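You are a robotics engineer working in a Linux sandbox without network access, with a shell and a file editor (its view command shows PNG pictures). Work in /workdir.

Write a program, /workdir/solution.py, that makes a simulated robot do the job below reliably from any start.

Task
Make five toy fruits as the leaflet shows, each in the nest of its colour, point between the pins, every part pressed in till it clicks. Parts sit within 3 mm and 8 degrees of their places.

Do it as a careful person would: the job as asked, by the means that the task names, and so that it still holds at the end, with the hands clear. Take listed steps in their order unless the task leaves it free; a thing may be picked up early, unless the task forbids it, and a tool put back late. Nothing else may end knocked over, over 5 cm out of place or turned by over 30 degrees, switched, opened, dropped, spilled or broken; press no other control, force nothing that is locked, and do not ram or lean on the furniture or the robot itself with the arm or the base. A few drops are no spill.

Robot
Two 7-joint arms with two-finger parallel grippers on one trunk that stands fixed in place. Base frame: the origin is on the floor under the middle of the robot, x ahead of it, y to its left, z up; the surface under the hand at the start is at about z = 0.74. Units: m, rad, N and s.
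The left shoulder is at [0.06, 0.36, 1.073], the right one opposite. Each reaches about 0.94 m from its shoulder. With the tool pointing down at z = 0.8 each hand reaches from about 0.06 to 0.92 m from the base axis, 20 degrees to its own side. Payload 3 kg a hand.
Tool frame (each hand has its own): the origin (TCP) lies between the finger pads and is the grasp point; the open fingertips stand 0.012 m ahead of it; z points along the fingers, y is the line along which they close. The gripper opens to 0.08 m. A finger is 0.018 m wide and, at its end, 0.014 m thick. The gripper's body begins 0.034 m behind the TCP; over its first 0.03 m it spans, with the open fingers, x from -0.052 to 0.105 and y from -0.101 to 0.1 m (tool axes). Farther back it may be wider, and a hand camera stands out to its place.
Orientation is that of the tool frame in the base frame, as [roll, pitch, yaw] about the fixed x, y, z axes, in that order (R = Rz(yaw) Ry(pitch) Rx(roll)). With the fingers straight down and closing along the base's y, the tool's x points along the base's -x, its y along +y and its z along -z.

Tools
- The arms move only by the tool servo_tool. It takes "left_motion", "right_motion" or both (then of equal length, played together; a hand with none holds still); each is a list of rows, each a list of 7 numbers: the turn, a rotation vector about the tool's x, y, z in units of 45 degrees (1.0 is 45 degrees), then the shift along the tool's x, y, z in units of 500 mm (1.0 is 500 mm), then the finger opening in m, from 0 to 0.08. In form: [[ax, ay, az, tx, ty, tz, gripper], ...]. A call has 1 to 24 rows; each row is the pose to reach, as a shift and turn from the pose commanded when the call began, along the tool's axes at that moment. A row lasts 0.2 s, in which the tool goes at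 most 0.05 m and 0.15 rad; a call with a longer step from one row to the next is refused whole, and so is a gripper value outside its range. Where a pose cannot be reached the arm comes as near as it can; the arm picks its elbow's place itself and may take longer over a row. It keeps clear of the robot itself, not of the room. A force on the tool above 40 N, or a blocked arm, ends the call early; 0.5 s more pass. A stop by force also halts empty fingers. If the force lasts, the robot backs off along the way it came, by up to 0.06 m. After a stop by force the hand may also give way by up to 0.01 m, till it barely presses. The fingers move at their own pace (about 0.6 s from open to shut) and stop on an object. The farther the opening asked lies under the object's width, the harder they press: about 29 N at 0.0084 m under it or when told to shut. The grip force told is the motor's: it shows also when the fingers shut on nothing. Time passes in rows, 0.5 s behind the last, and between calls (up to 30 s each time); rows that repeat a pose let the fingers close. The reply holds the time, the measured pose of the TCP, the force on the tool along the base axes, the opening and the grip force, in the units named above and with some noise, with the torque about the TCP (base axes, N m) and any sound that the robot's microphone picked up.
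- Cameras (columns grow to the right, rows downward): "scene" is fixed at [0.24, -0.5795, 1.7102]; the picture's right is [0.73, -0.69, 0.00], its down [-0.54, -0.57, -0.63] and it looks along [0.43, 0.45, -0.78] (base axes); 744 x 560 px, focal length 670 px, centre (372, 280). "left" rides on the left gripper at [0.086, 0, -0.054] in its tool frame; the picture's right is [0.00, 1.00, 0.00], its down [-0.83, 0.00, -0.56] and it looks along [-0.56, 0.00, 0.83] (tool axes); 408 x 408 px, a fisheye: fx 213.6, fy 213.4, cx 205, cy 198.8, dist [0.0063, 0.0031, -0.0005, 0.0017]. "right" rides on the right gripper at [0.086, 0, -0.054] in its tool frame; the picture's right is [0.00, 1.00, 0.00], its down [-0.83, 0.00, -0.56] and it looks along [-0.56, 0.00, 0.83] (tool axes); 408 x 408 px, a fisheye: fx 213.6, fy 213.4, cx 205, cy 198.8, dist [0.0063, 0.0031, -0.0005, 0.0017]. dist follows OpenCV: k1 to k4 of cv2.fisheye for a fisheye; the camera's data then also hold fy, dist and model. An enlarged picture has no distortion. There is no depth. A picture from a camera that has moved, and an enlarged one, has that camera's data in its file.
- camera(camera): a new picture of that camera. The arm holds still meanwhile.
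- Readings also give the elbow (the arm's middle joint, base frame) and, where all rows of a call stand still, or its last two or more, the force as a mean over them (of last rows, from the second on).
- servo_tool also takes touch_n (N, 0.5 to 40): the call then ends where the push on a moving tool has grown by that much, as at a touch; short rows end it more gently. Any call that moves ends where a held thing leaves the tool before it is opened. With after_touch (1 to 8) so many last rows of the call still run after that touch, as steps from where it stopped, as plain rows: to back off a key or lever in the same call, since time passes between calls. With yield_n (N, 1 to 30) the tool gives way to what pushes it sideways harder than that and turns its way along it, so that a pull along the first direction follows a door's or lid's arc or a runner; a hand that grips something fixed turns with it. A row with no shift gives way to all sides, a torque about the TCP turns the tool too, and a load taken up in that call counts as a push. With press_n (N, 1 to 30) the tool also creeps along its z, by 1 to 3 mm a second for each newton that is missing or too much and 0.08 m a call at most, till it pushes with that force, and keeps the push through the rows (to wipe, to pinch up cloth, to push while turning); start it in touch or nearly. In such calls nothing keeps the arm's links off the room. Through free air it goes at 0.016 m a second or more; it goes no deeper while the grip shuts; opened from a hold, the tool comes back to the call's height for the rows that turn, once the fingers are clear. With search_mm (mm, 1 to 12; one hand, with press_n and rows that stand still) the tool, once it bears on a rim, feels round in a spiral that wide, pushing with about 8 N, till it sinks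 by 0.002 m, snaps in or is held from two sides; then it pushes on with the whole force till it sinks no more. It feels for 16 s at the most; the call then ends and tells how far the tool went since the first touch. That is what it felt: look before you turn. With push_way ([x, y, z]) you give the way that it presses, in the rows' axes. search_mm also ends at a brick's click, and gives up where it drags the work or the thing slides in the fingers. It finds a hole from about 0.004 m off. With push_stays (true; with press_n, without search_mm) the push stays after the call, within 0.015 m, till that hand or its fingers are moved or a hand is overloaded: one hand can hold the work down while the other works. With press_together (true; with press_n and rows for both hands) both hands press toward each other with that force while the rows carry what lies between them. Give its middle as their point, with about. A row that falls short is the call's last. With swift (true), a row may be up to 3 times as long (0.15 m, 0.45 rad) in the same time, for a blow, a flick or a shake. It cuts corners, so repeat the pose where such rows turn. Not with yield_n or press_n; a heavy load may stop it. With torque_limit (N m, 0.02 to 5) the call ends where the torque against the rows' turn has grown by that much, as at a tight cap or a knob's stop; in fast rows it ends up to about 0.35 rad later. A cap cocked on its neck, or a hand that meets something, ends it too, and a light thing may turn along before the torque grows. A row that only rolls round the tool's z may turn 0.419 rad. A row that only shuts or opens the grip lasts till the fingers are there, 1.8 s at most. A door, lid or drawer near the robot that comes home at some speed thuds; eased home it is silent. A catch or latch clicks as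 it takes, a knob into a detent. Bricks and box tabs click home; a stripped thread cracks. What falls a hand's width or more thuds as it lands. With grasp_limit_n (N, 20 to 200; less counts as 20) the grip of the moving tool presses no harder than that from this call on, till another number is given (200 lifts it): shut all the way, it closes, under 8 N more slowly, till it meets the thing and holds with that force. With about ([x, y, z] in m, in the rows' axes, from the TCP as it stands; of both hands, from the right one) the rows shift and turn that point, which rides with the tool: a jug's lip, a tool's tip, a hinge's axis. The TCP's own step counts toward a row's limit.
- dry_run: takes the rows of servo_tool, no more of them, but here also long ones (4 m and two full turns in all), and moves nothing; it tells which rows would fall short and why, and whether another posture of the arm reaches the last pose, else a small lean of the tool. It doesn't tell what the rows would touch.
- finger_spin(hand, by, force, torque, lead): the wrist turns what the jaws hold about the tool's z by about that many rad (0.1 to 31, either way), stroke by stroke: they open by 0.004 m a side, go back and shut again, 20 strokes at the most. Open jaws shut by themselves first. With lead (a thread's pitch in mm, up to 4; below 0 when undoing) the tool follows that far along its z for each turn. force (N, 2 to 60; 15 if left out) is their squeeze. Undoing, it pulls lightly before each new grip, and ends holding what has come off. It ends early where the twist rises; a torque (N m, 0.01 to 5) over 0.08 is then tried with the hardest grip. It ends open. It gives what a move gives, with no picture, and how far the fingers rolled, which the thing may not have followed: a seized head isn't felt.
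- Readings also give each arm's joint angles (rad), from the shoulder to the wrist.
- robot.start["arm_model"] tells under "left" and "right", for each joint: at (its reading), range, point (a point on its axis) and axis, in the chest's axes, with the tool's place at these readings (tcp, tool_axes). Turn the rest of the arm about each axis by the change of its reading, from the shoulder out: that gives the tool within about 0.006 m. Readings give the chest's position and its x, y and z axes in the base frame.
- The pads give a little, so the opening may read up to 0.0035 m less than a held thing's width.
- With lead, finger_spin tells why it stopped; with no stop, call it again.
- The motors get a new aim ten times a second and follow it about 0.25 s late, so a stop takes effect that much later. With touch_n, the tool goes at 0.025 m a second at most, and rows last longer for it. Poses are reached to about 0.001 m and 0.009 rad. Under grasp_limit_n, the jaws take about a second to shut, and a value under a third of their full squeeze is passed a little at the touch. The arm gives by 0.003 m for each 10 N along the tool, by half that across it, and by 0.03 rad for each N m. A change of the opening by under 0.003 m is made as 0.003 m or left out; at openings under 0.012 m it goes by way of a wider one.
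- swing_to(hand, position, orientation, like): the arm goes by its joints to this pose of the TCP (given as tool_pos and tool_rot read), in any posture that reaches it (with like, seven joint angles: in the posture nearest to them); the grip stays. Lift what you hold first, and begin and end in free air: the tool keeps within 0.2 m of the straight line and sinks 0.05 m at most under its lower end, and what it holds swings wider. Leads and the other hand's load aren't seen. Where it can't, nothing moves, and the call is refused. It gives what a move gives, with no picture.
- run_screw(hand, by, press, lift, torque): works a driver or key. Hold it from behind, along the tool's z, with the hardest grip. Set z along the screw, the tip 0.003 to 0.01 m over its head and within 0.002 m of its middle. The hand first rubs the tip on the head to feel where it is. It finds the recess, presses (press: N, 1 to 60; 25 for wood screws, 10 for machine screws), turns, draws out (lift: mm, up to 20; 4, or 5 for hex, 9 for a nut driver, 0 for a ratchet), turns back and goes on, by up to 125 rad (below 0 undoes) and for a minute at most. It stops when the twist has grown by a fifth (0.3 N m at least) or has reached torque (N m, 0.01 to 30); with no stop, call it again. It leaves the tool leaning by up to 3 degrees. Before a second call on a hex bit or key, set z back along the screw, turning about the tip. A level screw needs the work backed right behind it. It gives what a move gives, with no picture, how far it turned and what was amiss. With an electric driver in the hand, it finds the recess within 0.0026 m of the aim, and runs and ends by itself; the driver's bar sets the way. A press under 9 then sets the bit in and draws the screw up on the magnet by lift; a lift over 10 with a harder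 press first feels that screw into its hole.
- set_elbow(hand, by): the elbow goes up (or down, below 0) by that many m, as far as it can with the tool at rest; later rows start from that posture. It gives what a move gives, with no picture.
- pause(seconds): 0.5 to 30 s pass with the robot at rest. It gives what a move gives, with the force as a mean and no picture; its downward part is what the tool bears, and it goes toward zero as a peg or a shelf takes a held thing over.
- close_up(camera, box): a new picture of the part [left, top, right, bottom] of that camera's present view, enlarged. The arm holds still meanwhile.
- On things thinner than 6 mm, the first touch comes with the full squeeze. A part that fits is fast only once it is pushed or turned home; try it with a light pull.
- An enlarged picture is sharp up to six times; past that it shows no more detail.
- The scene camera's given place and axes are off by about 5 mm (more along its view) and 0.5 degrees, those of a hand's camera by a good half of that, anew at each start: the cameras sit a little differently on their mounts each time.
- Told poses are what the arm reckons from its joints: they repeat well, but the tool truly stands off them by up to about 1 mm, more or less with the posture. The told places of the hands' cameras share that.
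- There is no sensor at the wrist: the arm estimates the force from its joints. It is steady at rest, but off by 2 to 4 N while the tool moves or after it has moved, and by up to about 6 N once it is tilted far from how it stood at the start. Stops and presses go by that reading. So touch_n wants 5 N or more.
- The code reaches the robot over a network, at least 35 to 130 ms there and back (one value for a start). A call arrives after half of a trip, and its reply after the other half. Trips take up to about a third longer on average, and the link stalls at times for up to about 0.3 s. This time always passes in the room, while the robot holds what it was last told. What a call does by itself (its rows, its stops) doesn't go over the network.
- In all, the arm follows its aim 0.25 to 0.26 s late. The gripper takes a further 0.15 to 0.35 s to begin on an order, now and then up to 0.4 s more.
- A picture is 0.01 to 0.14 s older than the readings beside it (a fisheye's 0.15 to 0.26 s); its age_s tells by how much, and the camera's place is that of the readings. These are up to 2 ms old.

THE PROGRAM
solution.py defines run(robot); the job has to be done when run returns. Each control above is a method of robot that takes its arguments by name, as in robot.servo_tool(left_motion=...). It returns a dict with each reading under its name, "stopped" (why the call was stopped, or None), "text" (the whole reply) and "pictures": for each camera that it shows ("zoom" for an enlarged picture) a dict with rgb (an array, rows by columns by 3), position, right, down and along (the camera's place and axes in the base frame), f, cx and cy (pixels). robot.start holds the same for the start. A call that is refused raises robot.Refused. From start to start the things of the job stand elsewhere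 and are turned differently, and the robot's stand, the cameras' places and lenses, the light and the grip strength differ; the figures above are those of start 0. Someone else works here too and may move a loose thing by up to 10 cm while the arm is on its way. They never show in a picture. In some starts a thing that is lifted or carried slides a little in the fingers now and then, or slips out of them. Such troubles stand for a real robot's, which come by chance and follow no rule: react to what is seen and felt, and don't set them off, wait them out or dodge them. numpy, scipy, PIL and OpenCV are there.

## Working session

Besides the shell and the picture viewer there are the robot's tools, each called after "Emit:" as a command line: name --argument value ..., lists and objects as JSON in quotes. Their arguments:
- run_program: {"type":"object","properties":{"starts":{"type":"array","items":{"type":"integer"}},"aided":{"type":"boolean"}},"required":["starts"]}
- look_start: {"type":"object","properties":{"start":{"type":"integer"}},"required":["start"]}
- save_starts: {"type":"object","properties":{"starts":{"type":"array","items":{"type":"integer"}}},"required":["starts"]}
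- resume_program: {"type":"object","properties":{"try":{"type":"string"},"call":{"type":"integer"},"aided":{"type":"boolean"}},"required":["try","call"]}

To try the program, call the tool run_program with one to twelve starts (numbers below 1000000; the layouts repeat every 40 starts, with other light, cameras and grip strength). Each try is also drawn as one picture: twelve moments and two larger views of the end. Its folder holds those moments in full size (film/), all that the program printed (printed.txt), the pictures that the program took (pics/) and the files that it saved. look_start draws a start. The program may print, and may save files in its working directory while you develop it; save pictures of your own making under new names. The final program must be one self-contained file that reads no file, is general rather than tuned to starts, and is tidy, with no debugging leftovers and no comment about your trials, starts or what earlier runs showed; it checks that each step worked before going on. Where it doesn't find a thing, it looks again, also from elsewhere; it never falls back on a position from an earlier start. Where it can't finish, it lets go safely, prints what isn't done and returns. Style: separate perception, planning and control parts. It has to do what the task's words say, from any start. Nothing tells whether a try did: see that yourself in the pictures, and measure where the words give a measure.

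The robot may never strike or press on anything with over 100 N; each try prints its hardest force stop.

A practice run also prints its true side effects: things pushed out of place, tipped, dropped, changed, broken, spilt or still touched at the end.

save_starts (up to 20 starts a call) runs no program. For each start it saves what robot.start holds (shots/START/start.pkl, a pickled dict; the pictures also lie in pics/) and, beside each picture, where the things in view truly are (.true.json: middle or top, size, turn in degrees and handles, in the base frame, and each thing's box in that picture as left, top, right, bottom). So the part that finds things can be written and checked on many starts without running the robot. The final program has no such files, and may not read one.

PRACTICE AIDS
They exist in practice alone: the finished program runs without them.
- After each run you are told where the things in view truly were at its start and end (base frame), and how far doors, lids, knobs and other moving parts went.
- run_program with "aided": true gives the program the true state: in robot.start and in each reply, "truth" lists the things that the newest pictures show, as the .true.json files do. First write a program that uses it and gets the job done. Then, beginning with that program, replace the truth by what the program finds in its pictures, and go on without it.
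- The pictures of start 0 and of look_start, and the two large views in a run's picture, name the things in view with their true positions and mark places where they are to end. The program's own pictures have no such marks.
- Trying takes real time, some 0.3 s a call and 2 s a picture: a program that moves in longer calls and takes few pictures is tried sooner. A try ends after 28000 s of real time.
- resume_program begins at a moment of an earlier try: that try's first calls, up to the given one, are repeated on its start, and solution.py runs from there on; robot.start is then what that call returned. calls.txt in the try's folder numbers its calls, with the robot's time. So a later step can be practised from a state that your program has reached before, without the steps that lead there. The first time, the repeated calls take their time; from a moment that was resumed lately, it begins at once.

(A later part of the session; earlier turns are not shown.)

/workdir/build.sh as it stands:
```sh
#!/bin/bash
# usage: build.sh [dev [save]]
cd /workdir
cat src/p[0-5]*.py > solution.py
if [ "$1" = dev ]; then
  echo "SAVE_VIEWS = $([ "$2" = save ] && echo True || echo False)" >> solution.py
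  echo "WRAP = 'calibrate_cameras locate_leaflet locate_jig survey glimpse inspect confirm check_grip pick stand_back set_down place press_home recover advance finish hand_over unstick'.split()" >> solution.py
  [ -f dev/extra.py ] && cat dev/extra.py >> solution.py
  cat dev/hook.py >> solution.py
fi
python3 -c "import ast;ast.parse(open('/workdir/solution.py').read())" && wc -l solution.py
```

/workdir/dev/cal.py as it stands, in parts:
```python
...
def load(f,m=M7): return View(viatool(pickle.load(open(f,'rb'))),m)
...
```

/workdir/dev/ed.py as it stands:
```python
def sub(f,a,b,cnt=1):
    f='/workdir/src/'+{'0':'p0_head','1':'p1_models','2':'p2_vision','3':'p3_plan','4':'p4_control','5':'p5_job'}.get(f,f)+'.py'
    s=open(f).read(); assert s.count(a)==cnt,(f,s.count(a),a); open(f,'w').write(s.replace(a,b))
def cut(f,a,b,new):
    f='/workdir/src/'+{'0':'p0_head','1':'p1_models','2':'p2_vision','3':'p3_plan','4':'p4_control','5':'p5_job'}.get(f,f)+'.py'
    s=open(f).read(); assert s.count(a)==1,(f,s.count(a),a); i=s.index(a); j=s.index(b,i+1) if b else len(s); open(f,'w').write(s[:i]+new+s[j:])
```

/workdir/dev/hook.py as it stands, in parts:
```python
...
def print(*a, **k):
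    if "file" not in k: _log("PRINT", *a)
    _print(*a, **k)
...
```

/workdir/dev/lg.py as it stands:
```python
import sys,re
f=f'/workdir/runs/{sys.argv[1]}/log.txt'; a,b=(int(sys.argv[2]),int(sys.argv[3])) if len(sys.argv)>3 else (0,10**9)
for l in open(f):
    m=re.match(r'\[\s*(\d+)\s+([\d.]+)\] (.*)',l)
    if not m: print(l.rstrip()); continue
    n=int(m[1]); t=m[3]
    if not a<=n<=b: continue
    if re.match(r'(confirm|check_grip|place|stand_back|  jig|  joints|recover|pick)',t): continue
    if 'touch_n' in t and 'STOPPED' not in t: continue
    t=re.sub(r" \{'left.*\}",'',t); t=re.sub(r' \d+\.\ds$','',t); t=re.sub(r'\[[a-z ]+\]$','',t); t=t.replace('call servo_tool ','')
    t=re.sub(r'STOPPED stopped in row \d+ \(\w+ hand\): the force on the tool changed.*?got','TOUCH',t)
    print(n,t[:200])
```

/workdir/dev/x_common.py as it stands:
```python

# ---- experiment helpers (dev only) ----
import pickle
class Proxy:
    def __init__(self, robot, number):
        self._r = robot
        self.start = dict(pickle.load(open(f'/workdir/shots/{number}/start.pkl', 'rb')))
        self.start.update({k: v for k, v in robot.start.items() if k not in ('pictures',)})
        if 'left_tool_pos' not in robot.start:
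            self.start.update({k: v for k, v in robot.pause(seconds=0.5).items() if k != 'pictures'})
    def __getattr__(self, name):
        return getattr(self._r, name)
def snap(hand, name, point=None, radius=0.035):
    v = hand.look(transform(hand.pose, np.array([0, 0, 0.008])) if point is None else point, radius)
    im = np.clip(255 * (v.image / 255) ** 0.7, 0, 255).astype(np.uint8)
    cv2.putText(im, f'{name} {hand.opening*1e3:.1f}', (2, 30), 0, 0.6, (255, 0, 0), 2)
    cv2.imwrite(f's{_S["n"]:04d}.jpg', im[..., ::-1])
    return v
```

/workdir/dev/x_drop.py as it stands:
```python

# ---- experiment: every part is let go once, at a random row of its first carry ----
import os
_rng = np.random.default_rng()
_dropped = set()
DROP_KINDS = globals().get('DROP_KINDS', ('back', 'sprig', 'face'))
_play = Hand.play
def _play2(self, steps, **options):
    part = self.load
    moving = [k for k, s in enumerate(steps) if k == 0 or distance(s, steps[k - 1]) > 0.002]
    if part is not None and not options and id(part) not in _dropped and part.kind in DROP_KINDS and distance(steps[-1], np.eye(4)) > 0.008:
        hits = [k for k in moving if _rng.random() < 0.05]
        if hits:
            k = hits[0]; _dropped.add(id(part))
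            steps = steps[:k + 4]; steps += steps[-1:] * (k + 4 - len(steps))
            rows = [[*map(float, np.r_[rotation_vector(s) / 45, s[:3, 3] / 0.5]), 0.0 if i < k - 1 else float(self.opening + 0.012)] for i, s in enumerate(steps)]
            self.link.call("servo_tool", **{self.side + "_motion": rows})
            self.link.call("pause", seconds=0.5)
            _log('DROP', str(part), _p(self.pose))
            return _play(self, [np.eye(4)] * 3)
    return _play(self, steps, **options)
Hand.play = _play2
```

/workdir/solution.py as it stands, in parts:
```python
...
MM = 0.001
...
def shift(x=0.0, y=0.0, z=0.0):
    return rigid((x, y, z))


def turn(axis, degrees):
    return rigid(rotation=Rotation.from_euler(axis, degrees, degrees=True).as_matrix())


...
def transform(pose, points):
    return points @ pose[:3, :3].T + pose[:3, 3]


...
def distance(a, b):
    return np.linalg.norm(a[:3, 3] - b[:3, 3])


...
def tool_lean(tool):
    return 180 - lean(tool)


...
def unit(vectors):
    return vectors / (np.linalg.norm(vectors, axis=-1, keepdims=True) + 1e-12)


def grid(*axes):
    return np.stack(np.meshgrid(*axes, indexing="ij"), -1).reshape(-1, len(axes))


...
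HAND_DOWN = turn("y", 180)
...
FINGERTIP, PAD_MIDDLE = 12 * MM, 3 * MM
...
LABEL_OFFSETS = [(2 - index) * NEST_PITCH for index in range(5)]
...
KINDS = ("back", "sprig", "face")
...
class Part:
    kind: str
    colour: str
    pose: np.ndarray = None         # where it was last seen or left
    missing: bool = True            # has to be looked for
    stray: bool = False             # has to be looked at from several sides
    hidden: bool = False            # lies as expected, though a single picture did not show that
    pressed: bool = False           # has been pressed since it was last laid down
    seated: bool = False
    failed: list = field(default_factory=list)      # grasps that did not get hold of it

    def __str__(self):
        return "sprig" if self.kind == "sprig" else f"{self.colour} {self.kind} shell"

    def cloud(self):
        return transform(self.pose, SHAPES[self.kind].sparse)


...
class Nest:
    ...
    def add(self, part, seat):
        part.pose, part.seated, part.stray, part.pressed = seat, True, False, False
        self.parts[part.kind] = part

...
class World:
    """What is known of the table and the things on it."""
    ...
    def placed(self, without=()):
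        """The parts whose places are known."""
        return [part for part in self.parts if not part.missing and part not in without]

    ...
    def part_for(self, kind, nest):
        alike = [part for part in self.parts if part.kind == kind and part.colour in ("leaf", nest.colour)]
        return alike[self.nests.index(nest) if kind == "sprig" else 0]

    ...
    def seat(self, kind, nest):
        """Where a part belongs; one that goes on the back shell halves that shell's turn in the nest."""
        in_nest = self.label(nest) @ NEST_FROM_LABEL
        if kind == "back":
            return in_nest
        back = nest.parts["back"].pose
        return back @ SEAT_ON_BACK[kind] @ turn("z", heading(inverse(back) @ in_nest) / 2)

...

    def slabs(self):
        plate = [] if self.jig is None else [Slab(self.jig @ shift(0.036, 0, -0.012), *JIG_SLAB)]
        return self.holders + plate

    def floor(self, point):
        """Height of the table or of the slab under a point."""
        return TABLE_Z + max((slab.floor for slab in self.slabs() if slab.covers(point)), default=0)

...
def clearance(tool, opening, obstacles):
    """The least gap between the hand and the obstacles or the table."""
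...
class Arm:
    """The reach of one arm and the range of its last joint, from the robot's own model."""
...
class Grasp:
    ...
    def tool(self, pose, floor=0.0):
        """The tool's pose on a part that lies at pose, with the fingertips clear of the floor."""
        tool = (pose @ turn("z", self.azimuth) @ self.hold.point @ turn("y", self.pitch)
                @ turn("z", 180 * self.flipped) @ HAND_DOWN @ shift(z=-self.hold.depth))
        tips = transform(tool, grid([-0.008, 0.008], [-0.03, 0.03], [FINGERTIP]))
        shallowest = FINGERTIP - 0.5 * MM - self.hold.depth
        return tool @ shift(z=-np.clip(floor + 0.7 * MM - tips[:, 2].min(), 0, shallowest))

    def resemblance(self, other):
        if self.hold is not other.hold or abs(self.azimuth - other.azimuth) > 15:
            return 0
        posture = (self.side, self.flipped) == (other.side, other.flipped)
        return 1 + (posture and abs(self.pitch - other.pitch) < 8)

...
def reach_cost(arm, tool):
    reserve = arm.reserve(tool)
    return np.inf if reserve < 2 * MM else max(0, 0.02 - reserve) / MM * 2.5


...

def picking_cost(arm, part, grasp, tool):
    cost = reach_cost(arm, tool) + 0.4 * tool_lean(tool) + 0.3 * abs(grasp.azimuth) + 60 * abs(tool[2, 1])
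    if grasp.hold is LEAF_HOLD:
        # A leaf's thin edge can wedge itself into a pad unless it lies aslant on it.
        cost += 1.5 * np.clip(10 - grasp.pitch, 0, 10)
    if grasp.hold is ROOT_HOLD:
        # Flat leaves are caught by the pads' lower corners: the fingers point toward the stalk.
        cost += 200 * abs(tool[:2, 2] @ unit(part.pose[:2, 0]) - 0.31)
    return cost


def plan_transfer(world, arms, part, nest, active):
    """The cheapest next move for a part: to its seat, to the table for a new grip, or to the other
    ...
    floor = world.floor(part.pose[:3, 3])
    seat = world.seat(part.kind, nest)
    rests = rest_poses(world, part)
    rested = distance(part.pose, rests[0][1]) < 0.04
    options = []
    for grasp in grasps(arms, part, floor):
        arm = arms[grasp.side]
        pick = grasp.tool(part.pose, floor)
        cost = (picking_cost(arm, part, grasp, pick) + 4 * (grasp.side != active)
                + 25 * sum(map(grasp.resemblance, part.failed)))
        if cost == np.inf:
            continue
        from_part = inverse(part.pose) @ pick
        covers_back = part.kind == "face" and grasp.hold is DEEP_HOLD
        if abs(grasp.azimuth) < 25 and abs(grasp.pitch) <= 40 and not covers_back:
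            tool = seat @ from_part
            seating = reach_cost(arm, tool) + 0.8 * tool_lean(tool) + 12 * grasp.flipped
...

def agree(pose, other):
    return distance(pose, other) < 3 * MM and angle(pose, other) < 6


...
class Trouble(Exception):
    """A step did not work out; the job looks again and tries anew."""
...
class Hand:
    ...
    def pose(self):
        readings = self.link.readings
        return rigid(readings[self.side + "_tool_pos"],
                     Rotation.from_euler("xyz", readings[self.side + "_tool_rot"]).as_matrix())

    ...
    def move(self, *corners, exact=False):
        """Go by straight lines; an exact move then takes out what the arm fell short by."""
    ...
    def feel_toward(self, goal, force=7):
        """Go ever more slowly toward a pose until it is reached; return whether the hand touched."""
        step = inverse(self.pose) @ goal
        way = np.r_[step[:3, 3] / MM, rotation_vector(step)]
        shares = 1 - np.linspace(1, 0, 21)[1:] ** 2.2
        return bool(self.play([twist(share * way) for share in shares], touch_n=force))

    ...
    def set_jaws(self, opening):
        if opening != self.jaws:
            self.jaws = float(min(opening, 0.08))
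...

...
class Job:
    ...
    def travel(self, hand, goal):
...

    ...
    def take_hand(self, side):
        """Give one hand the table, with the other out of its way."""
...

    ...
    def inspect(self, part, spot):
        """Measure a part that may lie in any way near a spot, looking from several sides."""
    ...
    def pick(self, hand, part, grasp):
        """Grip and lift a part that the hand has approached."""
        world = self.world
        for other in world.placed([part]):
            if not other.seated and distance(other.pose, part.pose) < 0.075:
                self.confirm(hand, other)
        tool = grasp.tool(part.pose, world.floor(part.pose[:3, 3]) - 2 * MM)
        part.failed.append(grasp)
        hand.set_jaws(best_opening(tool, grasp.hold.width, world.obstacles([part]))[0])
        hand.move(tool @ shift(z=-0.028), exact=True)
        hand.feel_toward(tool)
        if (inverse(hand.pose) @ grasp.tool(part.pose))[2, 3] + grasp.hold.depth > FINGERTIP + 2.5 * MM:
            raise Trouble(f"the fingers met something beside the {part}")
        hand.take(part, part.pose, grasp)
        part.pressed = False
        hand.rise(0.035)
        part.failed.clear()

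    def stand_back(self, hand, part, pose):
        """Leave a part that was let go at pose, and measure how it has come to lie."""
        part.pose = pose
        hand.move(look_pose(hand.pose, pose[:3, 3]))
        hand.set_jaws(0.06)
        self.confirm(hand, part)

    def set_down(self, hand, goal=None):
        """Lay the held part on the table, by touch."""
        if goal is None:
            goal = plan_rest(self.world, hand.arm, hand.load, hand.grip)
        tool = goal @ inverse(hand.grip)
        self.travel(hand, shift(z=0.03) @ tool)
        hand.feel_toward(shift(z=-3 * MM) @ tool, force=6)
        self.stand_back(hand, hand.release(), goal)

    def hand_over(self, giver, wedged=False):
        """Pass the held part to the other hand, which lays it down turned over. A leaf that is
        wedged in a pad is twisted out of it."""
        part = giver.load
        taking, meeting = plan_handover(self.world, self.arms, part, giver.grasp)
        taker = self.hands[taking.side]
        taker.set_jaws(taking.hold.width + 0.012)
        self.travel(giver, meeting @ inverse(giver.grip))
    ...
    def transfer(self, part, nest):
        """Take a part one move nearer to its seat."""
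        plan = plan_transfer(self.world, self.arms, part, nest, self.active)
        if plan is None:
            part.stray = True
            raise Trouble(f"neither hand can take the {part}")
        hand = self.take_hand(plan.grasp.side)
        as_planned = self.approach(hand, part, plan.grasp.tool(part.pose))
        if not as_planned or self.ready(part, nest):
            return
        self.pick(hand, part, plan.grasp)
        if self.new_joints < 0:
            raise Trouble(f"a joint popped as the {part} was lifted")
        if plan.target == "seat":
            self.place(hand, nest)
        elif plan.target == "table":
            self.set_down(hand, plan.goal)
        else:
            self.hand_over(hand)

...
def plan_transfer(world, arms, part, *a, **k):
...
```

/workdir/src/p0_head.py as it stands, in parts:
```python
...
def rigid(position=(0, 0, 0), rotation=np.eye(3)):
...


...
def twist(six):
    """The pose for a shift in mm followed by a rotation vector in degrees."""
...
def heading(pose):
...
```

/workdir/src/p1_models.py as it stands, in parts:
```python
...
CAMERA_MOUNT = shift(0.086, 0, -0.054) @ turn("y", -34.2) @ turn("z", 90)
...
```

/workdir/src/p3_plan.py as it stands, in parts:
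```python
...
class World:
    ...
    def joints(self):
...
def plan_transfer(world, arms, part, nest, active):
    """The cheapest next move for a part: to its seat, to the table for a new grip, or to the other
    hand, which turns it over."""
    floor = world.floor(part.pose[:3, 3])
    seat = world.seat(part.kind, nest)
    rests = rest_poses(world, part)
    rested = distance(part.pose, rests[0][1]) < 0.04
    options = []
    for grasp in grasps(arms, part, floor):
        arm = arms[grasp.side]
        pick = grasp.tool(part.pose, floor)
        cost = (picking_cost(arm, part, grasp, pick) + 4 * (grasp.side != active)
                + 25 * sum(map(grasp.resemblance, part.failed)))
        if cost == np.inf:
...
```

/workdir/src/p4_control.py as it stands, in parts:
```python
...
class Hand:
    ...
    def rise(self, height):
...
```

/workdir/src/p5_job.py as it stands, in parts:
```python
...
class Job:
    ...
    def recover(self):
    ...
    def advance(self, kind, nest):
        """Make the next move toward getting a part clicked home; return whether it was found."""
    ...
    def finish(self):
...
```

View /tmp/m.png

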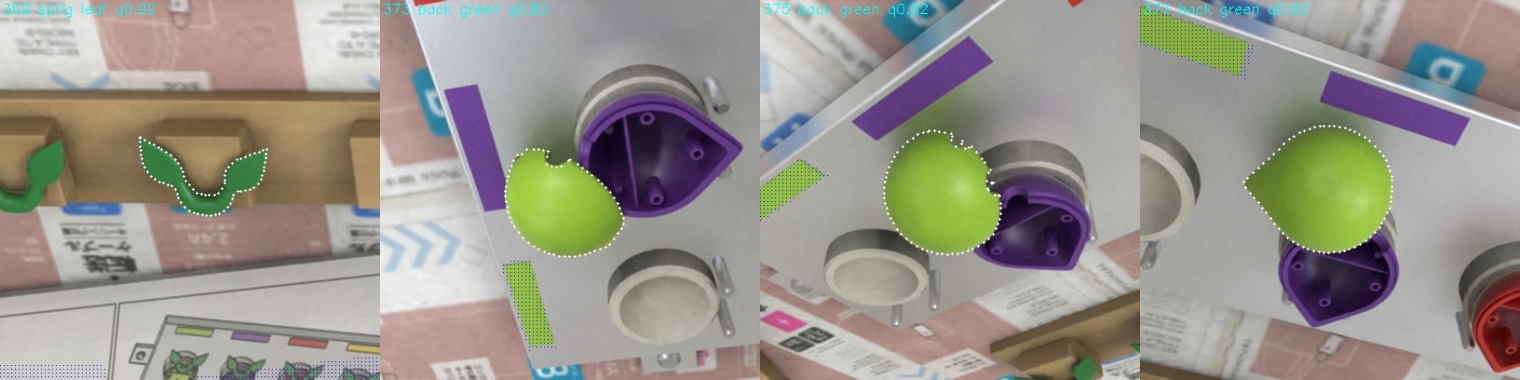

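```bash
cd /workdir && python3 dev/lg.py 058_start58 610 700 | cut -c1-230; python3 dev/lg.py 058_start58 1095 1290 | grep -v find1 | cut -c1-200
```

```text
613    {'press_n': 16}  ['heard: snap'] [-8.8, -4.7, 16.0] [0.6103, -0.0353, 0.7863] 0.0
615 advance sprig purple
615 PLAN sprig at (746.1,-97.1,758.9) h8.1 l6.3: right LEAF_HOLD az0 p10  -> seat cost 118
618   find1 sprig leaf q0.99 (746.4,-97.3,758.5) h7.7 l5.8 
619   find1 sprig leaf q0.99 (746.1,-157.8,758.5) h-2.9 l5.9 
626   grip d[-10.    0.8   2. ] r[ -0.  169.7  -0.2] 0.0382
628   seat purple q0.81 (624.2,-95.7,769.9) h0.0 l0.0 -> (625.7,-96.1,770.2) h0.1 l0.0 
629   find1 sprig leaf q0.81 (643.7,-94.9,822.9) h0.1 l0.3 
629   find1 sprig leaf q0.95 (643.7,-94.8,822.7) h1.5 l0.7 
629   slide d[ 0.1 -0.4  0.2] r[ 0.4 -0.5  1.4] 0.0382
631    {'touch_n': 8} TOUCH [] [-2.2, -1.6, 1.9] [0.5963, -0.0969, 0.7904] 0.0382
631 PRINT Trouble: the sprig met something above its seat
632    call pause {'seconds': 1.5}  [] [-2.4, -1.4, 1.4] [0.5962, -0.0968, 0.7902] 0.0382
632 set_down right
634    {'touch_n': 6} TOUCH [] [-4.1, -1.9, -0.1] [0.431, 0.0163, 0.7543] 0.0382
638   find1 sprig leaf q1.00 (439.7,16.4,743.2) h-0.3 l4.9 
638 advance sprig purple
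638 PLAN sprig at (439.7,16.4,743.2) h-0.3 l4.9: right ROOT_HOLD az0 p-10  -> seat cost 102
640   find1 sprig leaf q0.97 (439.7,16.7,742.5) h-0.3 l5.0 
645    {'touch_n': 7} TOUCH [] [-3.3, -2.6, 2.7] [0.4374, 0.016, 0.7546] 0.0422
647   grip d[ 0.9  0.8 12.3] r[  -0.2 -170.1    0.5] 0.0362
649   seat purple q0.92 (625.7,-96.1,770.2) h0.1 l0.0 -> (625.5,-96.2,770.4) h0.0 l0.0 
650   find1 sprig leaf q0.81 (616.4,-96.1,816.4) h0.3 l0.4 
650   find1 sprig leaf q0.87 (617.1,-95.8,816.1) h0.4 l0.7 
650   slide d[-1.1 -0.9  0.9] r[-0. -0.  0.] 0.0362
652    {'touch_n': 8} TOUCH [] [-2.8, -3.3, 1.1] [0.6051, -0.0957, 0.7929] 0.0362
652 PRINT Trouble: the sprig met something above its seat
653    call pause {'seconds': 1.5}  [] [-2.9, -3.4, 1.3] [0.6052, -0.0957, 0.7929] 0.0362
653 set_down right
655    {'touch_n': 6} TOUCH [] [1.2, -1.6, 2.3] [0.4396, 0.0163, 0.7542] 0.0362
659   find1 sprig leaf q0.97 (440.4,16.3,742.4) h0.4 l4.9 
659 advance sprig purple
659 PLAN sprig at (440.4,16.3,742.4) h0.4 l4.9: right ROOT_HOLD az0 p-10  -> seat cost 94
661   find1 sprig leaf q0.94 (440.7,16.4,742.5) h0.3 l5.0 
666    {'touch_n': 7} TOUCH [] [-2.5, -1.2, 1.6] [0.4381, 0.0158, 0.7545] 0.0422
668   grip d[ 0.5  0.6 12.2] r[   0.  -170.    -0.1] 0.0364
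670   seat purple q0.91 (625.5,-96.2,770.4) h0.0 l0.0 -> (625.4,-96.0,770.3) h0.1 l0.1 
671   find1 sprig leaf q0.63 (616.8,-96.7,816.2) h-0.1 l0.2 
671   find1 sprig leaf q0.83 (616.2,-97.0,816.4) h-0.9 l0.8 
671   slide d[-0.8 -0.6  0.7] r[ 0.9 -0.  -0.8] 0.0364
678    {} STOPPED stopped in row 2 (right hand): the force on the tool passed its limit at 49 N (the readings are from after the stop); the commanded pose is now the measured one [] [-2.3, -2.8, 2.5] [0.6
678 PRINT Trouble: the right arm stopped in row 2 (right hand): the force on the tool passed its limit at 49 N (the readings are from after the stop); the commanded pose is now the measured one
679    call pause {'seconds': 1.5}  [] [-2.3, -2.5, 3.1] [0.6067, -0.0969, 0.7896] 0.0362
679 set_down right
685   find1 sprig leaf q0.97 (440.0,16.8,742.9) h-1.1 l4.9 
685 advance sprig purple
685 PLAN sprig at (440.0,16.8,742.9) h-1.1 l4.9: right ROOT_HOLD az0 p-10  -> seat cost 102
687   find1 sprig leaf q0.96 (440.2,16.5,742.7) h-1.2 l5.0 
694   grip d[ 1.   0.2 11.7] r[   0.2 -170.1    0. ] 0.0362
696   seat purple q0.90 (625.4,-96.0,770.3) h0.1 l0.1 -> (625.5,-95.9,770.4) h0.1 l0.1 
697   find1 sprig leaf q0.81 (616.0,-95.0,815.9) h0.0 l0.3 
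697   find1 sprig leaf q0.88 (616.4,-95.1,815.7) h-0.4 l1.0 
697   slide d[-0.5 -0.2  0.3] r[ 0.8 -0.2 -0.4] 0.0362
1100    {'press_n': 16}  ['heard: snap'] [-9.4, -4.5, 16.5] [0.6257, -0.0341, 0.8006] 0.0
1102 advance back green
1102 PLAN green back shell at (603.4,-107.3,761.9) h-71.3 l139.5: right DEEP_HOLD az-42 p165 F -> other hand cost 336
1105 advance back green
1105 PLAN green back shell at (610.7,-104.9,764.8) h-60.2 l137.8: right DEEP_HOLD az-42 p160  -> other hand cost 276
1115    {'touch_n': 7} TOUCH [] [-2.0, -1.1, -0.2] [0.6029, -0.1151, 0.7815] 0.0392
1115 PRINT Trouble: the fingers met something beside the green back shell
1116    call pause {'seconds': 1.5}  [] [-2.1, -1.4, -0.3] [0.603, -0.1151, 0.7815] 0.0392
1117 advance back green
1117 PLAN green back shell at (610.6,-104.9,763.8) h-59.7 l135.0: right DEEP_HOLD az-42 p160 F -> other hand cost 319
1128    {'touch_n': 7} TOUCH [] [-2.0, -1.2, 1.5] [0.6037, -0.1151, 0.7829] 0.0432
1128 PRINT Trouble: the fingers met something beside the green back shell
1129    call pause {'seconds': 1.5}  [] [-2.2, -0.9, 0.9] [0.6037, -0.1151, 0.7829] 0.0432
1130 advance back green
1130 PLAN green back shell at (610.7,-105.1,764.7) h-60.0 l135.1: left DEEP_HOLD az-42 p160 F -> other hand cost 348
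1139    {'touch_n': 7} TOUCH [] [1.9, -0.2, 1.8] [0.6031, -0.1153, 0.7825] 0.0428
1139 PRINT Trouble: the fingers met something beside the green back shell
1140    call pause {'seconds': 1.5}  [] [-2.4, -0.9, 0.4] [0.4202, -0.4503, 0.9995] 0.0432
1141 advance back green
1141 PLAN green back shell at (610.0,-104.5,764.0) h-59.8 l134.9: left EXTRA az66 p-170  -> table cost 381
1150    {'touch_n': 7} TOUCH [] [2.2, 0.0, 2.3] [0.5994, -0.1137, 0.7771] 0.0428
1150 PRINT Trouble: the fingers met something beside the green back shell
1151    call pause {'seconds': 1.5}  [] [-4.8, -1.2, -0.7] [0.4202, -0.4504, 0.9996] 0.0432
1152 advance back green
1152 PLAN green back shell at (610.4,-105.0,764.1) h-59.9 l134.8: left DEEP_HOLD az-42 p155  -> other hand cost 377
1163    {'touch_n': 7} TOUCH [] [3.1, -0.7, 0.4] [0.6046, -0.1149, 0.7813] 0.0408
1163 PRINT Trouble: the fingers met something beside the green back shell
1164    call pause {'seconds': 1.5}  [] [-2.3, -2.2, -0.1] [0.4202, -0.4504, 0.9995] 0.0432
1165 advance back green
1165 PLAN green back shell at (610.2,-105.2,763.5) h-59.5 l134.4: right EXTRA az-66 p-180  -> table cost 395
1174 PRINT Trouble: the right arm fell short
1175    call pause {'seconds': 1.5}  [] [-3.3, 0.8, 1.9] [0.5611, -0.1516, 0.8451] 0.0602
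1178    swing [-0.693, 0.077, 0.96, 2.4, -1.871, 0.089, -0.902] [0.1579, -0.354, 1.384]
1178    call swing_to {'hand': 'right', 'position': [0.5504, -0.1516, 0.9705], 'orientation': [-2.843, -0.6649999999999999, -0.256], 'like': [0, 0, 0, 2, 0, 1, 0]}  [] [-2.4, -1.9, 1.5] [0.5503, -0.15
1178 advance back green
1178 PLAN green back shell at (610.2,-105.2,763.5) h-59.5 l134.4: right EXTRA az-66 p-180  -> table cost 391
1189    {'touch_n': 7} TOUCH [] [-2.7, -2.2, 1.3] [0.606, -0.1109, 0.7763] 0.0422
1191 PRINT Trouble: the fingers missed the green back shell
1192    call pause {'seconds': 1.5}  [] [-3.8, 1.3, 4.7] [0.6048, -0.1117, 0.7791] 0.0444
1193 advance back green
1193 PLAN green back shell at (610.7,-104.7,763.9) h-60.5 l134.3: right EXTRA az66 p-170  -> table cost 398
1198 advance back green
1198 inspect green back shell 
1206   find3 back green q0.37 (598.4,-133.8,763.9) h10.1 l171.5 
1206 survey 
1206 glimpse   
1209    swing [-0.668, -0.49, 0.438, 2.719, 0.257, 0.885, -0.438] [0.017, -0.2808, 1.387]
1209    call swing_to {'hand': 'right', 'position': [0.4204, -0.4497, 1.0002], 'orientation': [-3.137, 0.0, 3.1379999999999995], 'like': [0, 0, 0, 2, 0, 1, 0]}  [] [-4.7, -1.6, 0.3] [0.42, -0.4501, 1.
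1221 glimpse   
1231 inspect green back shell 
1239   find3 back green q0.70 (597.4,-133.7,767.9) h10.0 l0.3 
1239 PLAN green back shell at (597.4,-133.7,767.9) h10.0 l0.3: left DEEP_HOLD az-12 p0  -> seat cost 12
1249   grip d[-0.  -0.2  7.3] r[ -18.8 -178.8    0.2] 0.0324
1252   slide d[ 0.7  0.  -0.1] r[-0.  0. -0.] 0.0324
1262 advance back green
1262 press_home green back shell green
1270    {'press_n': 16}  ['heard: snap'] [-2.8, 5.4, 16.7] [0.6256, -0.1581, 0.7829] 0.0184
1272 advance sprig green
1272 PLAN sprig at (746.1,-157.8,758.5) h-2.9 l5.9: right LEAF_HOLD az0 p10  -> seat cost 34
1285   grip d[-9.4 -0.1  1.2] r[  0.1 169.8  -0.5] 0.0382
1287   seat green q0.95 (623.8,-157.8,769.1) h-0.0 l0.0 -> (625.7,-158.4,769.8) h0.3 l0.0 
1288   slide d[ 0.4  0.  -0.1] r[ 0.  0. -0.] 0.0382
```

```bash
cd /workdir && cp -r src src_v5 && tail -2 runs/058_start58/printed.txt && cd dev && python3 - <<'EOF'
from ed import *
sub('3','''    failed: list = field(default_factory=list)      # grasps that did not get hold of it
''','''    failed: list = field(default_factory=list)      # grasps that did not get hold of it
    shoves: list = field(default_factory=list)      # ways in which it would not be pushed
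''')
sub('3','''    def slabs(self):
''','''    def intruders(self, part, seat):
        """Other loose parts that lie on a part's seat or right beside it."""
        return [other for other in self.placed([part])
                if not other.seated and distance(other.pose, seat) < 0.045]

    def slabs(self):
''')
sub('3','''        tips = transform(tool, grid([-0.008, 0.008], [-0.03, 0.03], [FINGERTIP]))
        shallowest = FINGERTIP - 0.5 * MM - self.hold.depth
        return tool @ shift(z=-np.clip(floor + 0.7 * MM - tips[:, 2].min(), 0, shallowest))
''','''        shallowest = FINGERTIP - 0.5 * MM - self.hold.depth
        return tool @ shift(z=-np.clip(floor + 0.7 * MM - self.lowest(tool), 0, shallowest))

    def lowest(self, tool):
        """The height of the lowest corner of the open fingertips."""
        half = self.hold.width / 2 + 0.015
        return tool[2, 3] + tool[2, 2] * FINGERTIP - np.abs(tool[2, :2]) @ [0.008, half]
''')
sub('3','''def picking_cost(arm, part, grasp, tool):
    cost = reach_cost(arm, tool) + 0.4 * tool_lean(tool) + 0.3 * abs(grasp.azimuth) + 60 * abs(tool[2, 1])
''','''def picking_cost(arm, part, grasp, tool, floor):
    sunk = (floor - grasp.lowest(tool)) / MM
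    cost = reach_cost(arm, tool) + 0.4 * tool_lean(tool) + 0.3 * abs(grasp.azimuth)
    cost += 60 * abs(tool[2, 1]) + (25 * max(0, sunk - 1) if sunk < 5 else np.inf)
''')
sub('3','picking_cost(arm, part, grasp, pick) +','picking_cost(arm, part, grasp, pick, floor) +')
sub('3','''def agree(pose, other):
''','''def plan_push(world, arms, part):
    """A stroke with shut fingers that shoves a part into the open: the arm's side and the tool's
    first and last pose. None if there is no such stroke, or if the part sits on its holder."""
    if any(kind != "back" and distance(part.pose, pose) < 4 * MM for kind, pose in world.layout):
        return None
    cloud, obstacles = part.cloud(), world.obstacles([part])
    middle, top = cloud.mean(0), cloud[:, 2].max()
    walls = cKDTree(obstacles[obstacles[:, 2] > cloud[:, 2].min() + 2 * MM, :2])
    best = (-np.inf, None)
    for bearing, yaw in grid(np.arange(0, 360, 15), [0, 180]):
        way = turn("z", bearing)[:3, 0]
        steps = np.linspace(0, 0.04, 5)[:, None] * way
        rooms = [min(walls.query((cloud + step)[:, :2])[0].min(), 0.01) for step in steps]
        x, y, _ = middle + way * (np.min((cloud - middle) @ way) - 0.013)
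        if rooms[-1] < 3 * MM or any(way @ tried > 0.8 for tried in part.shoves):
            continue
        for z in np.arange(world.floor(middle) + 2 * MM, top - 4 * MM, 2 * MM):
            start = shift(x, y, z + FINGERTIP) @ turn("z", bearing + yaw) @ HAND_DOWN
            stroke = [shift(*step) @ start for step in steps]
            if all(clearance(tool, 0, obstacles) > 1.5 * MM for tool in stroke):
                for side, arm in arms.items():
                    merit = (np.mean(rooms) + 0.5 * min(top - z, 0.01)) / MM - 0.01 * abs(arm.yaw(start))
                    merit -= max(reach_cost(arm, tool) for tool in stroke)
                    best = max(best, (merit, (side, start, stroke[-1])), key=lambda entry: entry[0])
                break
    return best[1]


def agree(pose, other):
''')
sub('5','''        part.failed.clear()

''','''        part.failed.clear()
        part.shoves.clear()

    def push(self, part):
        """Shove a part that lies awkwardly aside; return whether there was room to try."""
        stroke = plan_push(self.world, self.arms, part)
        if stroke is None:
            return False
        side, start, end = stroke
        hand, before = self.take_hand(side), part.pose
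        part.shoves.append(unit((end - start)[:3, 3]))
        hand.set_jaws(0.0)
        self.travel(hand, shift(z=0.04) @ start)
        part.stray = True
        if not hand.feel_toward(start):
            hand.feel_toward(end)
            part.pose = shift(*0.8 * (hand.pose - start)[:3, 3]) @ before
        hand.move(shift(*-3 * MM * part.shoves[-1], ) @ hand.pose, shift(z=0.04) @ hand.pose)
        self.inspect(part, part.pose[:3, 3])
        if distance(part.pose, before) > 8 * MM:
            part.failed.clear()
            part.shoves.clear()
        return True

''')
sub('5','''        plan = plan_transfer(self.world, self.arms, part, nest, self.active)
        if plan is None:
''','''        for other in self.world.intruders(part, self.world.seat(part.kind, nest)):
            if not self.push(other):
                raise Trouble(f"the {other} lies in the way of the {part}")
            return
        plan = plan_transfer(self.world, self.arms, part, nest, self.active)
        if (plan is None or len(part.failed) > 2 * len(part.shoves) + 1) and self.push(part):
            return
        if plan is None:
''')
EOF
cd .. && sed -i "s/hand_over unstick/hand_over push/" build.sh && ./build.sh
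cat > /tmp/t.py <<'EOF'
import sys,pickle,time; sys.path.insert(0,'/workdir')
from solution import *
start=pickle.load(open('/workdir/shots/18/start.pkl','rb'))
arms={s:Arm(start,s) for s in ('left','right')}
w=World(); w.jig=shift(0.5794,-0.0338,0.7511); w.leaflet=shift(0.8206,-0.0886,0.74)@turn('z',10)
w.nests=[Nest(c,o,{}) for c,o in zip(['orange','yellow','red','purple','green'],LABEL_OFFSETS)]
for i,nest in enumerate(w.nests[:4]):
    for kind in KINDS[:3 if i==0 else 1]:
        p=w.part_for(kind,nest); p.missing=False; nest.add(p,w.seat(kind,nest))
part=w.part_for('back',w.nests[4]); part.missing=False
import glob
EOF
ls runs/058_start58/*.pkl | head -3; grep -n "find3 back green" runs/058_start58/log.txt | head -2; python3 dev/lg.py 058_start58 30 66 | cut -c1-100
```

```text
All five fruits are made.
calls 1413 time 2411.5 elbow -0.5562 1207
1809 solution.py
runs/058_start58/groove0177.pkl
runs/058_start58/groove0179.pkl
runs/058_start58/groove0198.pkl
34:[  68   58.2]   find3 back green q0.86 (558.7,235.7,760.0) h-25.3 l0.1  1.8s
273:[ 377  543.1]   find3 back green q0.82 (603.2,-106.4,762.4) h-70.9 l138.8  3.6s
33   find1 face red q0.91 (594.2,-277.5,758.0) h-22.2 l2.2 
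34   find1 face red q0.00 (531.0,177.9,760.0) h0.0 l0.0 
35   find1 face orange q0.98 (646.3,-312.8,761.7) h-51.3 l1.1 
36   find1 face orange q0.00 (494.2,218.5,760.0) h0.0 l0.0 
37   find1 face yellow q0.95 (685.2,-371.5,761.2) h3.7 l1.1 
38   find1 face yellow q0.00 (626.3,239.4,760.0) h0.0 l0.0 
39   find1 face green q0.94 (623.3,-373.4,761.4) h-16.4 l1.5 
40   find1 face green q0.00 (559.7,229.7,760.0) h0.0 l0.0 
41   find1 sprig leaf q0.85 (746.2,-157.5,757.7) h-3.2 l5.5 
42   find1 sprig leaf q0.78 (751.4,36.2,752.1) h-6.1 l4.9 
43   find1 sprig leaf q0.84 (746.0,-97.0,758.1) h7.7 l5.7 
44   find1 sprig leaf q0.81 (745.4,-34.6,759.0) h1.7 l6.6 
45   find1 sprig leaf q0.77 (747.3,92.1,756.7) h3.6 l6.2 
46   find1 sprig leaf q0.80 (750.7,35.2,753.1) h-5.9 l4.7 
47   find1 face purple q0.97 (570.9,-338.9,758.0) h-81.2 l1.0 
48   find1 face purple q0.00 (583.3,285.0,760.0) h0.0 l0.0 
48 glimpse   
57   find1 back red q0.91 (530.9,180.7,759.9) h105.0 l2.0 
58   find1 back orange q0.99 (490.6,228.6,759.1) h59.5 l1.4 
59   find1 back yellow q0.95 (625.5,243.9,760.5) h19.7 l0.5 
60   find1 back green q0.78 (558.5,236.5,759.2) h-26.0 l0.8 
61   find1 sprig leaf q0.99 (745.2,89.9,757.7) h4.1 l5.7 
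62   find1 back purple q0.76 (585.3,291.2,760.5) h-165.9 l1.8 
62 inspect green back shell 
```

```bash
cd /workdir && cat >> /tmp/t.py <<'EOF'
np.set_printoptions(precision=3,suppress=True)
def show(p):
    return p and f"{p.grasp.side} {([k for k, v in globals().items() if v is p.grasp.hold] + ['EXTRA'])[0]} az{p.grasp.azimuth} p{p.grasp.pitch} {'F' * p.grasp.flipped} -> {p.target} cost {p.cost:.0f}"
part.pose=shift(0.6032,-0.1064,0.7624)@turn('z',-70.9)@turn('x',-138.8)
print(part.cloud()[:,2].min(),part.cloud()[:,2].max())
for i in range(3):
    t=time.time(); p=plan_transfer(w,arms,part,w.nests[4],'left'); print(show(p),time.time()-t)
    if p: part.failed.append(p.grasp)
for i in range(4):
    t=time.time(); s=plan_push(w,arms,part); print(time.time()-t)
    if s is None: break
    way=unit((s[2]-s[1])[:3,3]); print(s[0],s[1][:3,3],way,heading(s[1]@HAND_DOWN)); part.shoves.append(way)
EOF
python3 /tmp/t.py
```

```text
0.7511836618068167 0.7794281605195136
left EXTRA az-66 p175  -> table cost 304 1.0905098915100098
left EXTRA az-66 p175 F -> table cost 329 2.633436679840088
right EXTRA az-66 p175 F -> table cost 358 3.194716691970825
0.6092102527618408
left [ 0.629 -0.108  0.784] [-1.  0.  0.] -1.4033418597069752e-14
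0.37262821197509766
left [ 0.621 -0.086  0.784] [-0.707 -0.707  0.   ] 44.999999999999986
0.27303242683410645
right [ 0.624 -0.134  0.784] [-0.707  0.707  0.   ] -45.000000000000014
0.044146060943603516
```

```bash
cd /workdir && python3 dev/lg.py 058_start58 475 500 | cut -c1-200; python3 - <<'EOF'
s=open('/workdir/dev/x_common.py').read()+'''
def run(robot):
    job = Job(Proxy(robot, 18)); w = job.world
    job.hands['left'].mount = CAMERA_MOUNT @ twist(np.array([0.6,0.8,2.3,0,0,-0.3]))
    job.hands['right'].mount = CAMERA_MOUNT @ twist(np.array([0.3,0.2,-2.1,-0.1,0,0.4]))
    w.jig = shift(0.5794,-0.0338,0.7511); w.leaflet = shift(0.8206,-0.0886,0.74) @ turn('z', 10)
    w.nests = [Nest(c, o, {}) for c, o in zip(['orange', 'yellow', 'red', 'purple', 'green'], LABEL_OFFSETS)]
    for i, nest in enumerate(w.nests[:4]):
        for kind in KINDS[:3 if i == 0 else 1]:
            p = w.part_for(kind, nest); p.missing = False; nest.add(p, w.seat(kind, nest))
    job.link.clicks = w.joints()
    nest = w.nests[4]
    part = w.part_for('back', nest); part.missing = False
    part.pose = shift(0.6032,-0.1064,0.7624) @ turn('z',-70.9) @ turn('x',-138.8)
    job.active = 'left'
    for _ in range(10):
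        if part.seated: break
        try: job.advance('back', nest)
        except Trouble as t:
            print(t); job.recover()
    job.finish()
'''
open('/workdir/dev/x_lean.py','w').write(s)
EOF
cp dev/x_lean.py dev/extra.py && ./build.sh dev
```

```text
475 advance back green
475 PLAN green back shell at (603.6,-106.8,762.2) h-71.5 l139.7: right EXTRA az-66 p175 F -> table cost 303
481   find1 back green q0.93 (603.4,-106.5,763.7) h-71.1 l139.2 
486    {'touch_n': 7} TOUCH [] [-2.1, 0.2, 2.0] [0.5982, -0.1135, 0.7793] 0.0418
486 PRINT Trouble: the fingers met something beside the green back shell
487    call pause {'seconds': 1.5}  [] [-1.9, 0.1, 1.1] [0.5984, -0.1148, 0.7795] 0.042
488 advance back green
488 PLAN green back shell at (603.4,-106.5,763.7) h-71.1 l139.2: right DEEP_HOLD az42 p-155  -> other hand cost 295
492   find1 back green q0.97 (603.8,-106.7,763.2) h-72.1 l139.9 
496    {'touch_n': 7} TOUCH [] [-2.9, -1.1, 1.3] [0.5973, -0.105, 0.778] 0.038
496 PRINT Trouble: the fingers met something beside the green back shell
497    call pause {'seconds': 1.5}  [] [-3.0, -1.1, 1.4] [0.5973, -0.105, 0.778] 0.038
498 advance back green
498 PLAN green back shell at (603.8,-106.7,763.2) h-72.1 l139.9: left EXTRA az66 p-175 F -> table cost 316
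1971 solution.py
```

Emit:
resume_program --try "058_start58" --call 377

```text
start 58: the program ran to its end; ended at 892 s after 155 calls; force stops 0; side effects: none; picture: runs/059_start58/film.png
truly, at the start (base frame, m): orange back shell middle [0.493, 0.231, 0.752], turned -30.0 degrees; dark leaf sprig middle [0.745, 0.089, 0.758], turned -86.0 degrees; orange face shell middle [0.649, -0.315, 0.768], turned -141.0 degrees; yellow back shell middle [0.629, 0.245, 0.752], turned -70.0 degrees; dark leaf sprig middle [0.745, 0.029, 0.758], turned -97.0 degrees; yellow face shell middle [0.689, -0.371, 0.768], turned -86.0 degrees; red back shell middle [0.531, 0.183, 0.752], turned 15.0 degrees; dark leaf sprig middle [0.745, -0.034, 0.758], turned -88.0 degrees; red face shell middle [0.597, -0.279, 0.768], turned -111.0 degrees; purple back shell middle [0.583, 0.29, 0.752], turned 105.0 degrees; dark leaf sprig middle [0.745, -0.097, 0.758], turned -82.0 degrees; purple face shell middle [0.571, -0.341, 0.768], turned -171.0 degrees; green back shell middle [0.562, 0.235, 0.752], turned -115.0 degrees; dark leaf sprig middle [0.745, -0.158, 0.758], turned -93.0 degrees; green face shell middle [0.627, -0.374, 0.768], turned -106.0 degrees; small steel tray middle [0.557, 0.235, 0.747], turned 35.0 degrees
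truly, at the end (base frame, m): orange back shell middle [0.628, 0.09, 0.762], turned -89.0 degrees; dark leaf sprig middle [0.605, 0.09, 0.771], turned -91.0 degrees; orange face shell middle [0.628, 0.09, 0.78], turned -89.0 degrees; yellow back shell middle [0.628, 0.028, 0.762], turned -90.0 degrees; dark leaf sprig middle [0.745, 0.029, 0.758], turned -97.0 degrees; yellow face shell middle [0.689, -0.371, 0.768], turned -86.0 degrees; red back shell middle [0.628, -0.034, 0.762], turned -87.0 degrees; dark leaf sprig middle [0.745, -0.034, 0.758], turned -88.0 degrees; red face shell middle [0.597, -0.279, 0.768], turned -111.0 degrees; purple back shell middle [0.628, -0.096, 0.762], turned -90.0 degrees; dark leaf sprig middle [0.745, -0.097, 0.758], turned -82.0 degrees; purple face shell middle [0.571, -0.341, 0.768], turned -171.0 degrees; green back shell middle [0.628, -0.158, 0.762], turned -89.0 degrees; dark leaf sprig middle [0.745, -0.158, 0.758], turned -93.0 degrees; green face shell middle [0.627, -0.374, 0.768], turned -106.0 degrees; peg board middle [0.63, -0.337, 0.756], turned -121.0 degrees
the fingers met something beside the green back shell
the fingers met something beside the green back shell
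the fingers met something beside the green back shell
the fingers met something beside the green back shell
Not done: yellow sprig, yellow face, red sprig, red face, purple sprig, purple face, green sprig, green face
calls 155 time 891.8 elbow -0.477 4
```

```bash
cd /workdir && python3 dev/lg.py 059_start58 | cut -c1-200
```

```text
0 advance back green
0 PLAN green back shell at (603.2,-106.4,762.4) h-70.9 l138.8: left EXTRA az-66 p175  -> table cost 304
5   find1 back green q0.92 (603.3,-106.7,762.6) h-71.4 l139.4 
10    {'touch_n': 7} TOUCH [] [0.1, -0.3, 0.6] [0.5984, -0.1146, 0.7786] 0.0418
10 PRINT the fingers met something beside the green back shell
11    call pause {'seconds': 1.5}  [] [-1.0, -1.8, 0.1] [0.4194, -0.4494, 0.9995] 0.08
12 advance back green
12 PLAN green back shell at (603.3,-106.7,762.6) h-71.4 l139.4: left DEEP_HOLD az42 p-155  -> other hand cost 254
18   find1 back green q0.99 (603.4,-106.8,762.8) h-72.4 l140.0 
23    {'touch_n': 7} TOUCH [] [1.0, 1.5, 1.6] [0.5964, -0.105, 0.7778] 0.0388
23 PRINT the fingers met something beside the green back shell
24    call pause {'seconds': 1.5}  [] [-3.4, -2.1, -1.1] [0.4194, -0.4494, 0.9995] 0.08
25 advance back green
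25 PLAN green back shell at (603.4,-106.8,762.8) h-72.4 l140.0: left DEEP_HOLD az42 p-155 F -> other hand cost 275
25 push green back shell
31 inspect green back shell 
39   find3 back green q0.76 (571.3,-109.5,748.8) h-81.6 l145.3 
39 advance back green
39 PLAN green back shell at (571.3,-109.5,748.8) h-81.6 l145.3: left EXTRA az-66 p145 F -> table cost 443
42   find1 back green q0.89 (570.8,-109.6,749.5) h-80.5 l145.6 
47    {'touch_n': 7} TOUCH [] [2.2, -0.7, -0.2] [0.5745, -0.1139, 0.7665] 0.0476
47 PRINT the fingers met something beside the green back shell
48    call pause {'seconds': 1.5}  [] [-1.1, -1.0, -1.3] [0.4194, -0.4494, 0.9995] 0.08
49 advance back green
49 PLAN green back shell at (570.8,-109.6,749.5) h-80.5 l145.6: right EXTRA az-66 p145 F -> table cost 457
55   find1 back green q0.87 (571.3,-109.7,750.0) h-79.8 l145.9 
60    {'touch_n': 7} TOUCH [] [-1.9, 0.7, 0.2] [0.5747, -0.1138, 0.7677] 0.047
60 PRINT the fingers met something beside the green back shell
61    call pause {'seconds': 1.5}  [] [-2.0, 0.7, 0.1] [0.5748, -0.1139, 0.7678] 0.047
62 advance back green
62 PLAN green back shell at (571.3,-109.7,750.0) h-79.8 l145.9: right EXTRA az-66 p155 F -> table cost 484
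62 push green back shell
70 inspect green back shell 
80   find3 back green q0.81 (543.9,-96.8,739.1) h-69.3 l178.3 
80 advance back green
80 PLAN green back shell at (543.9,-96.8,739.1) h-69.3 l178.3: left DEEP_HOLD az-42 p-180  -> other hand cost 194
85   find1 back green q0.98 (543.8,-97.0,739.1) h-70.1 l178.5 
90   grip d[-0.4  0.2 13.8] r[ 0.2 -0.1 42.1] 0.0322
90 hand_over left
94    swing [-0.016, 0.175, -0.007, 2.452, 1.55, 1.585, 0.461] [0.1958, 0.363, 1.3699]
94    call swing_to {'hand': 'left', 'position': [0.5, 0.162, 1.0], 'orientation': [-1.5622397907514327, -1.519465891684092, 3.1292126451750764], 'like': [0, 0.3, 0, 2.3, 1.7, 1.5, -0.8]}  [] [1.5, 1.
96    swing [-0.15, 0.175, 0.129, 2.452, 1.539, 1.562, -1.002] [0.1949, -0.37, 1.37]
96    call swing_to {'hand': 'right', 'position': [0.5, -0.162, 1.0], 'orientation': [1.5707963267948966, -0.05235987755982996, 3.141592653589793], 'like': [0, 0.3, 0, 2.3, 1.7, 1.5, -0.8]}  [] [-4.2,
98   find1 back green q0.93 (479.3,0.3,889.6) h179.8 l90.0 
98   find1 back green q0.98 (479.3,0.4,889.7) h178.9 l89.8 
98   slide d[-0.3 -0.  -0.2] r[-0.  0.  0.] 0.032
107    swing [0.054, -0.106, 0.367, 2.382, 0.051, 0.864, 0.386] [0.1009, 0.3281, 1.395]
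107    call swing_to {'hand': 'left', 'position': [0.5, 0.162, 1.0], 'orientation': [3.141592653589793, 2.220446049250313e-16, 3.141592653589793], 'like': [0, 0, 0, 2, 0, 1, 0]}  [] [0.4, 0.7, -0.9] [
108 set_down right
111    swing [-0.03, -0.113, 0.449, 2.388, 0.072, 0.857, 0.367] [0.0991, -0.3248, 1.395]
111    call swing_to {'hand': 'right', 'position': [0.5, -0.162, 1.0], 'orientation': [3.141592653589793, 2.220446049250313e-16, 3.141592653589793], 'like': [0, 0, 0, 2, 0, 1, 0]}  [] [-1.8, -1.3, -0.
115    {'touch_n': 6} TOUCH [] [-2.8, -3.9, -0.8] [0.4796, 0.0165, 0.7638] 0.0324
119   find1 back green q0.85 (479.3,15.4,755.9) h-0.7 l0.7 
119 advance back green
119 PLAN green back shell at (479.3,15.4,755.9) h-0.7 l0.7: right DEEP_HOLD az0 p0  -> seat cost 1
123   find1 back green q0.98 (478.6,15.7,756.8) h-0.8 l0.3 
130   grip d[-0.1  0.4  6.8] r[ -0.7 179.9  -0.6] 0.0328
133   find1 back green q0.98 (579.3,-157.2,810.8) h-0.1 l0.3 
133   find1 back green q1.00 (579.3,-157.1,810.8) h0.1 l0.4 
133   slide d[ 0.7 -0.4 -0.7] r[-0.  0.  0.] 0.0328
137    {}  ['heard: snap'] [2.4, -3.5, 0.1] [0.6248, -0.158, 0.778] 0.0328
143   find1 back green q0.92 (625.5,-158.4,770.5) h0.8 l0.5 
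143 advance back green
143 press_home green back shell green
145   find1 back green q0.88 (625.6,-158.2,770.3) h0.7 l0.6 
149    {'press_n': 16}  [] [-9.8, -4.2, 17.9] [0.6254, -0.1579, 0.7832] 0.0176
150    {'press_n': 23}  [] [-14.2, -4.6, 24.6] [0.6254, -0.1578, 0.7832] 0.0176
151    {'press_n': 30}  [] [-14.9, -3.3, 30.0] [0.6254, -0.1576, 0.7832] 0.0176
153 finish
153 PRINT Not done: yellow sprig, yellow face, red sprig, red face, purple sprig, purple face, green sprig, green face
155 END cpu 28.59704409
```

```bash
cd /workdir/dev && python3 - <<'EOF'
from ed import *
sub('3','(25 * max(0, sunk - 1) if sunk < 5 else np.inf)','(25 * max(0, sunk - 0.5) if sunk < 2.5 else np.inf)')
sub('3','''    floor = world.floor(part.pose[:3, 3])
    seat = world.seat(part.kind, nest)
''','''    floor = min(world.floor(part.pose[:3, 3]), part.cloud()[:, 2].min())
    seat = world.seat(part.kind, nest)
''')
sub('5','''        part.shoves.append(unit((end - start)[:3, 3]))
        hand.set_jaws(0.0)
        self.travel(hand, shift(z=0.04) @ start)
        part.stray = True
        if not hand.feel_toward(start):
            hand.feel_toward(end)
            part.pose = shift(*0.8 * (hand.pose - start)[:3, 3]) @ before
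        hand.move(shift(*-3 * MM * part.shoves[-1], ) @ hand.pose, shift(z=0.04) @ hand.pose)
''','''        way = unit((end - start)[:3, 3])
        part.shoves.append(way)
        hand.set_jaws(0.0)
        self.travel(hand, shift(z=0.04) @ start)
        part.stray = True
        if not hand.feel_toward(start):
            hand.feel_toward(end)
            part.pose = rigid(0.8 * distance(hand.pose, start) * way) @ before
            hand.move(rigid(-3 * MM * way) @ hand.pose)
        hand.rise(0.04)
''')
EOF
cd .. && ./build.sh && python3 /tmp/t.py && cp dev/x_drop.py dev/extra.py && ./build.sh dev
```

```text
1811 solution.py
0.7511836618068167 0.7794281605195136
left EXTRA az-66 p175  -> table cost 301 1.1243512630462646
left EXTRA az-66 p175 F -> table cost 326 2.684674024581909
right EXTRA az-66 p175 F -> table cost 355 3.116030693054199
0.6418323516845703
left [ 0.629 -0.108  0.784] [-1.  0.  0.] -1.4033418597069752e-14
0.3535623550415039
left [ 0.621 -0.086  0.784] [-0.707 -0.707  0.   ] 44.999999999999986
0.25104284286499023
right [ 0.624 -0.134  0.784] [-0.707  0.707  0.   ] -45.000000000000014
0.03560304641723633
1956 solution.py
```

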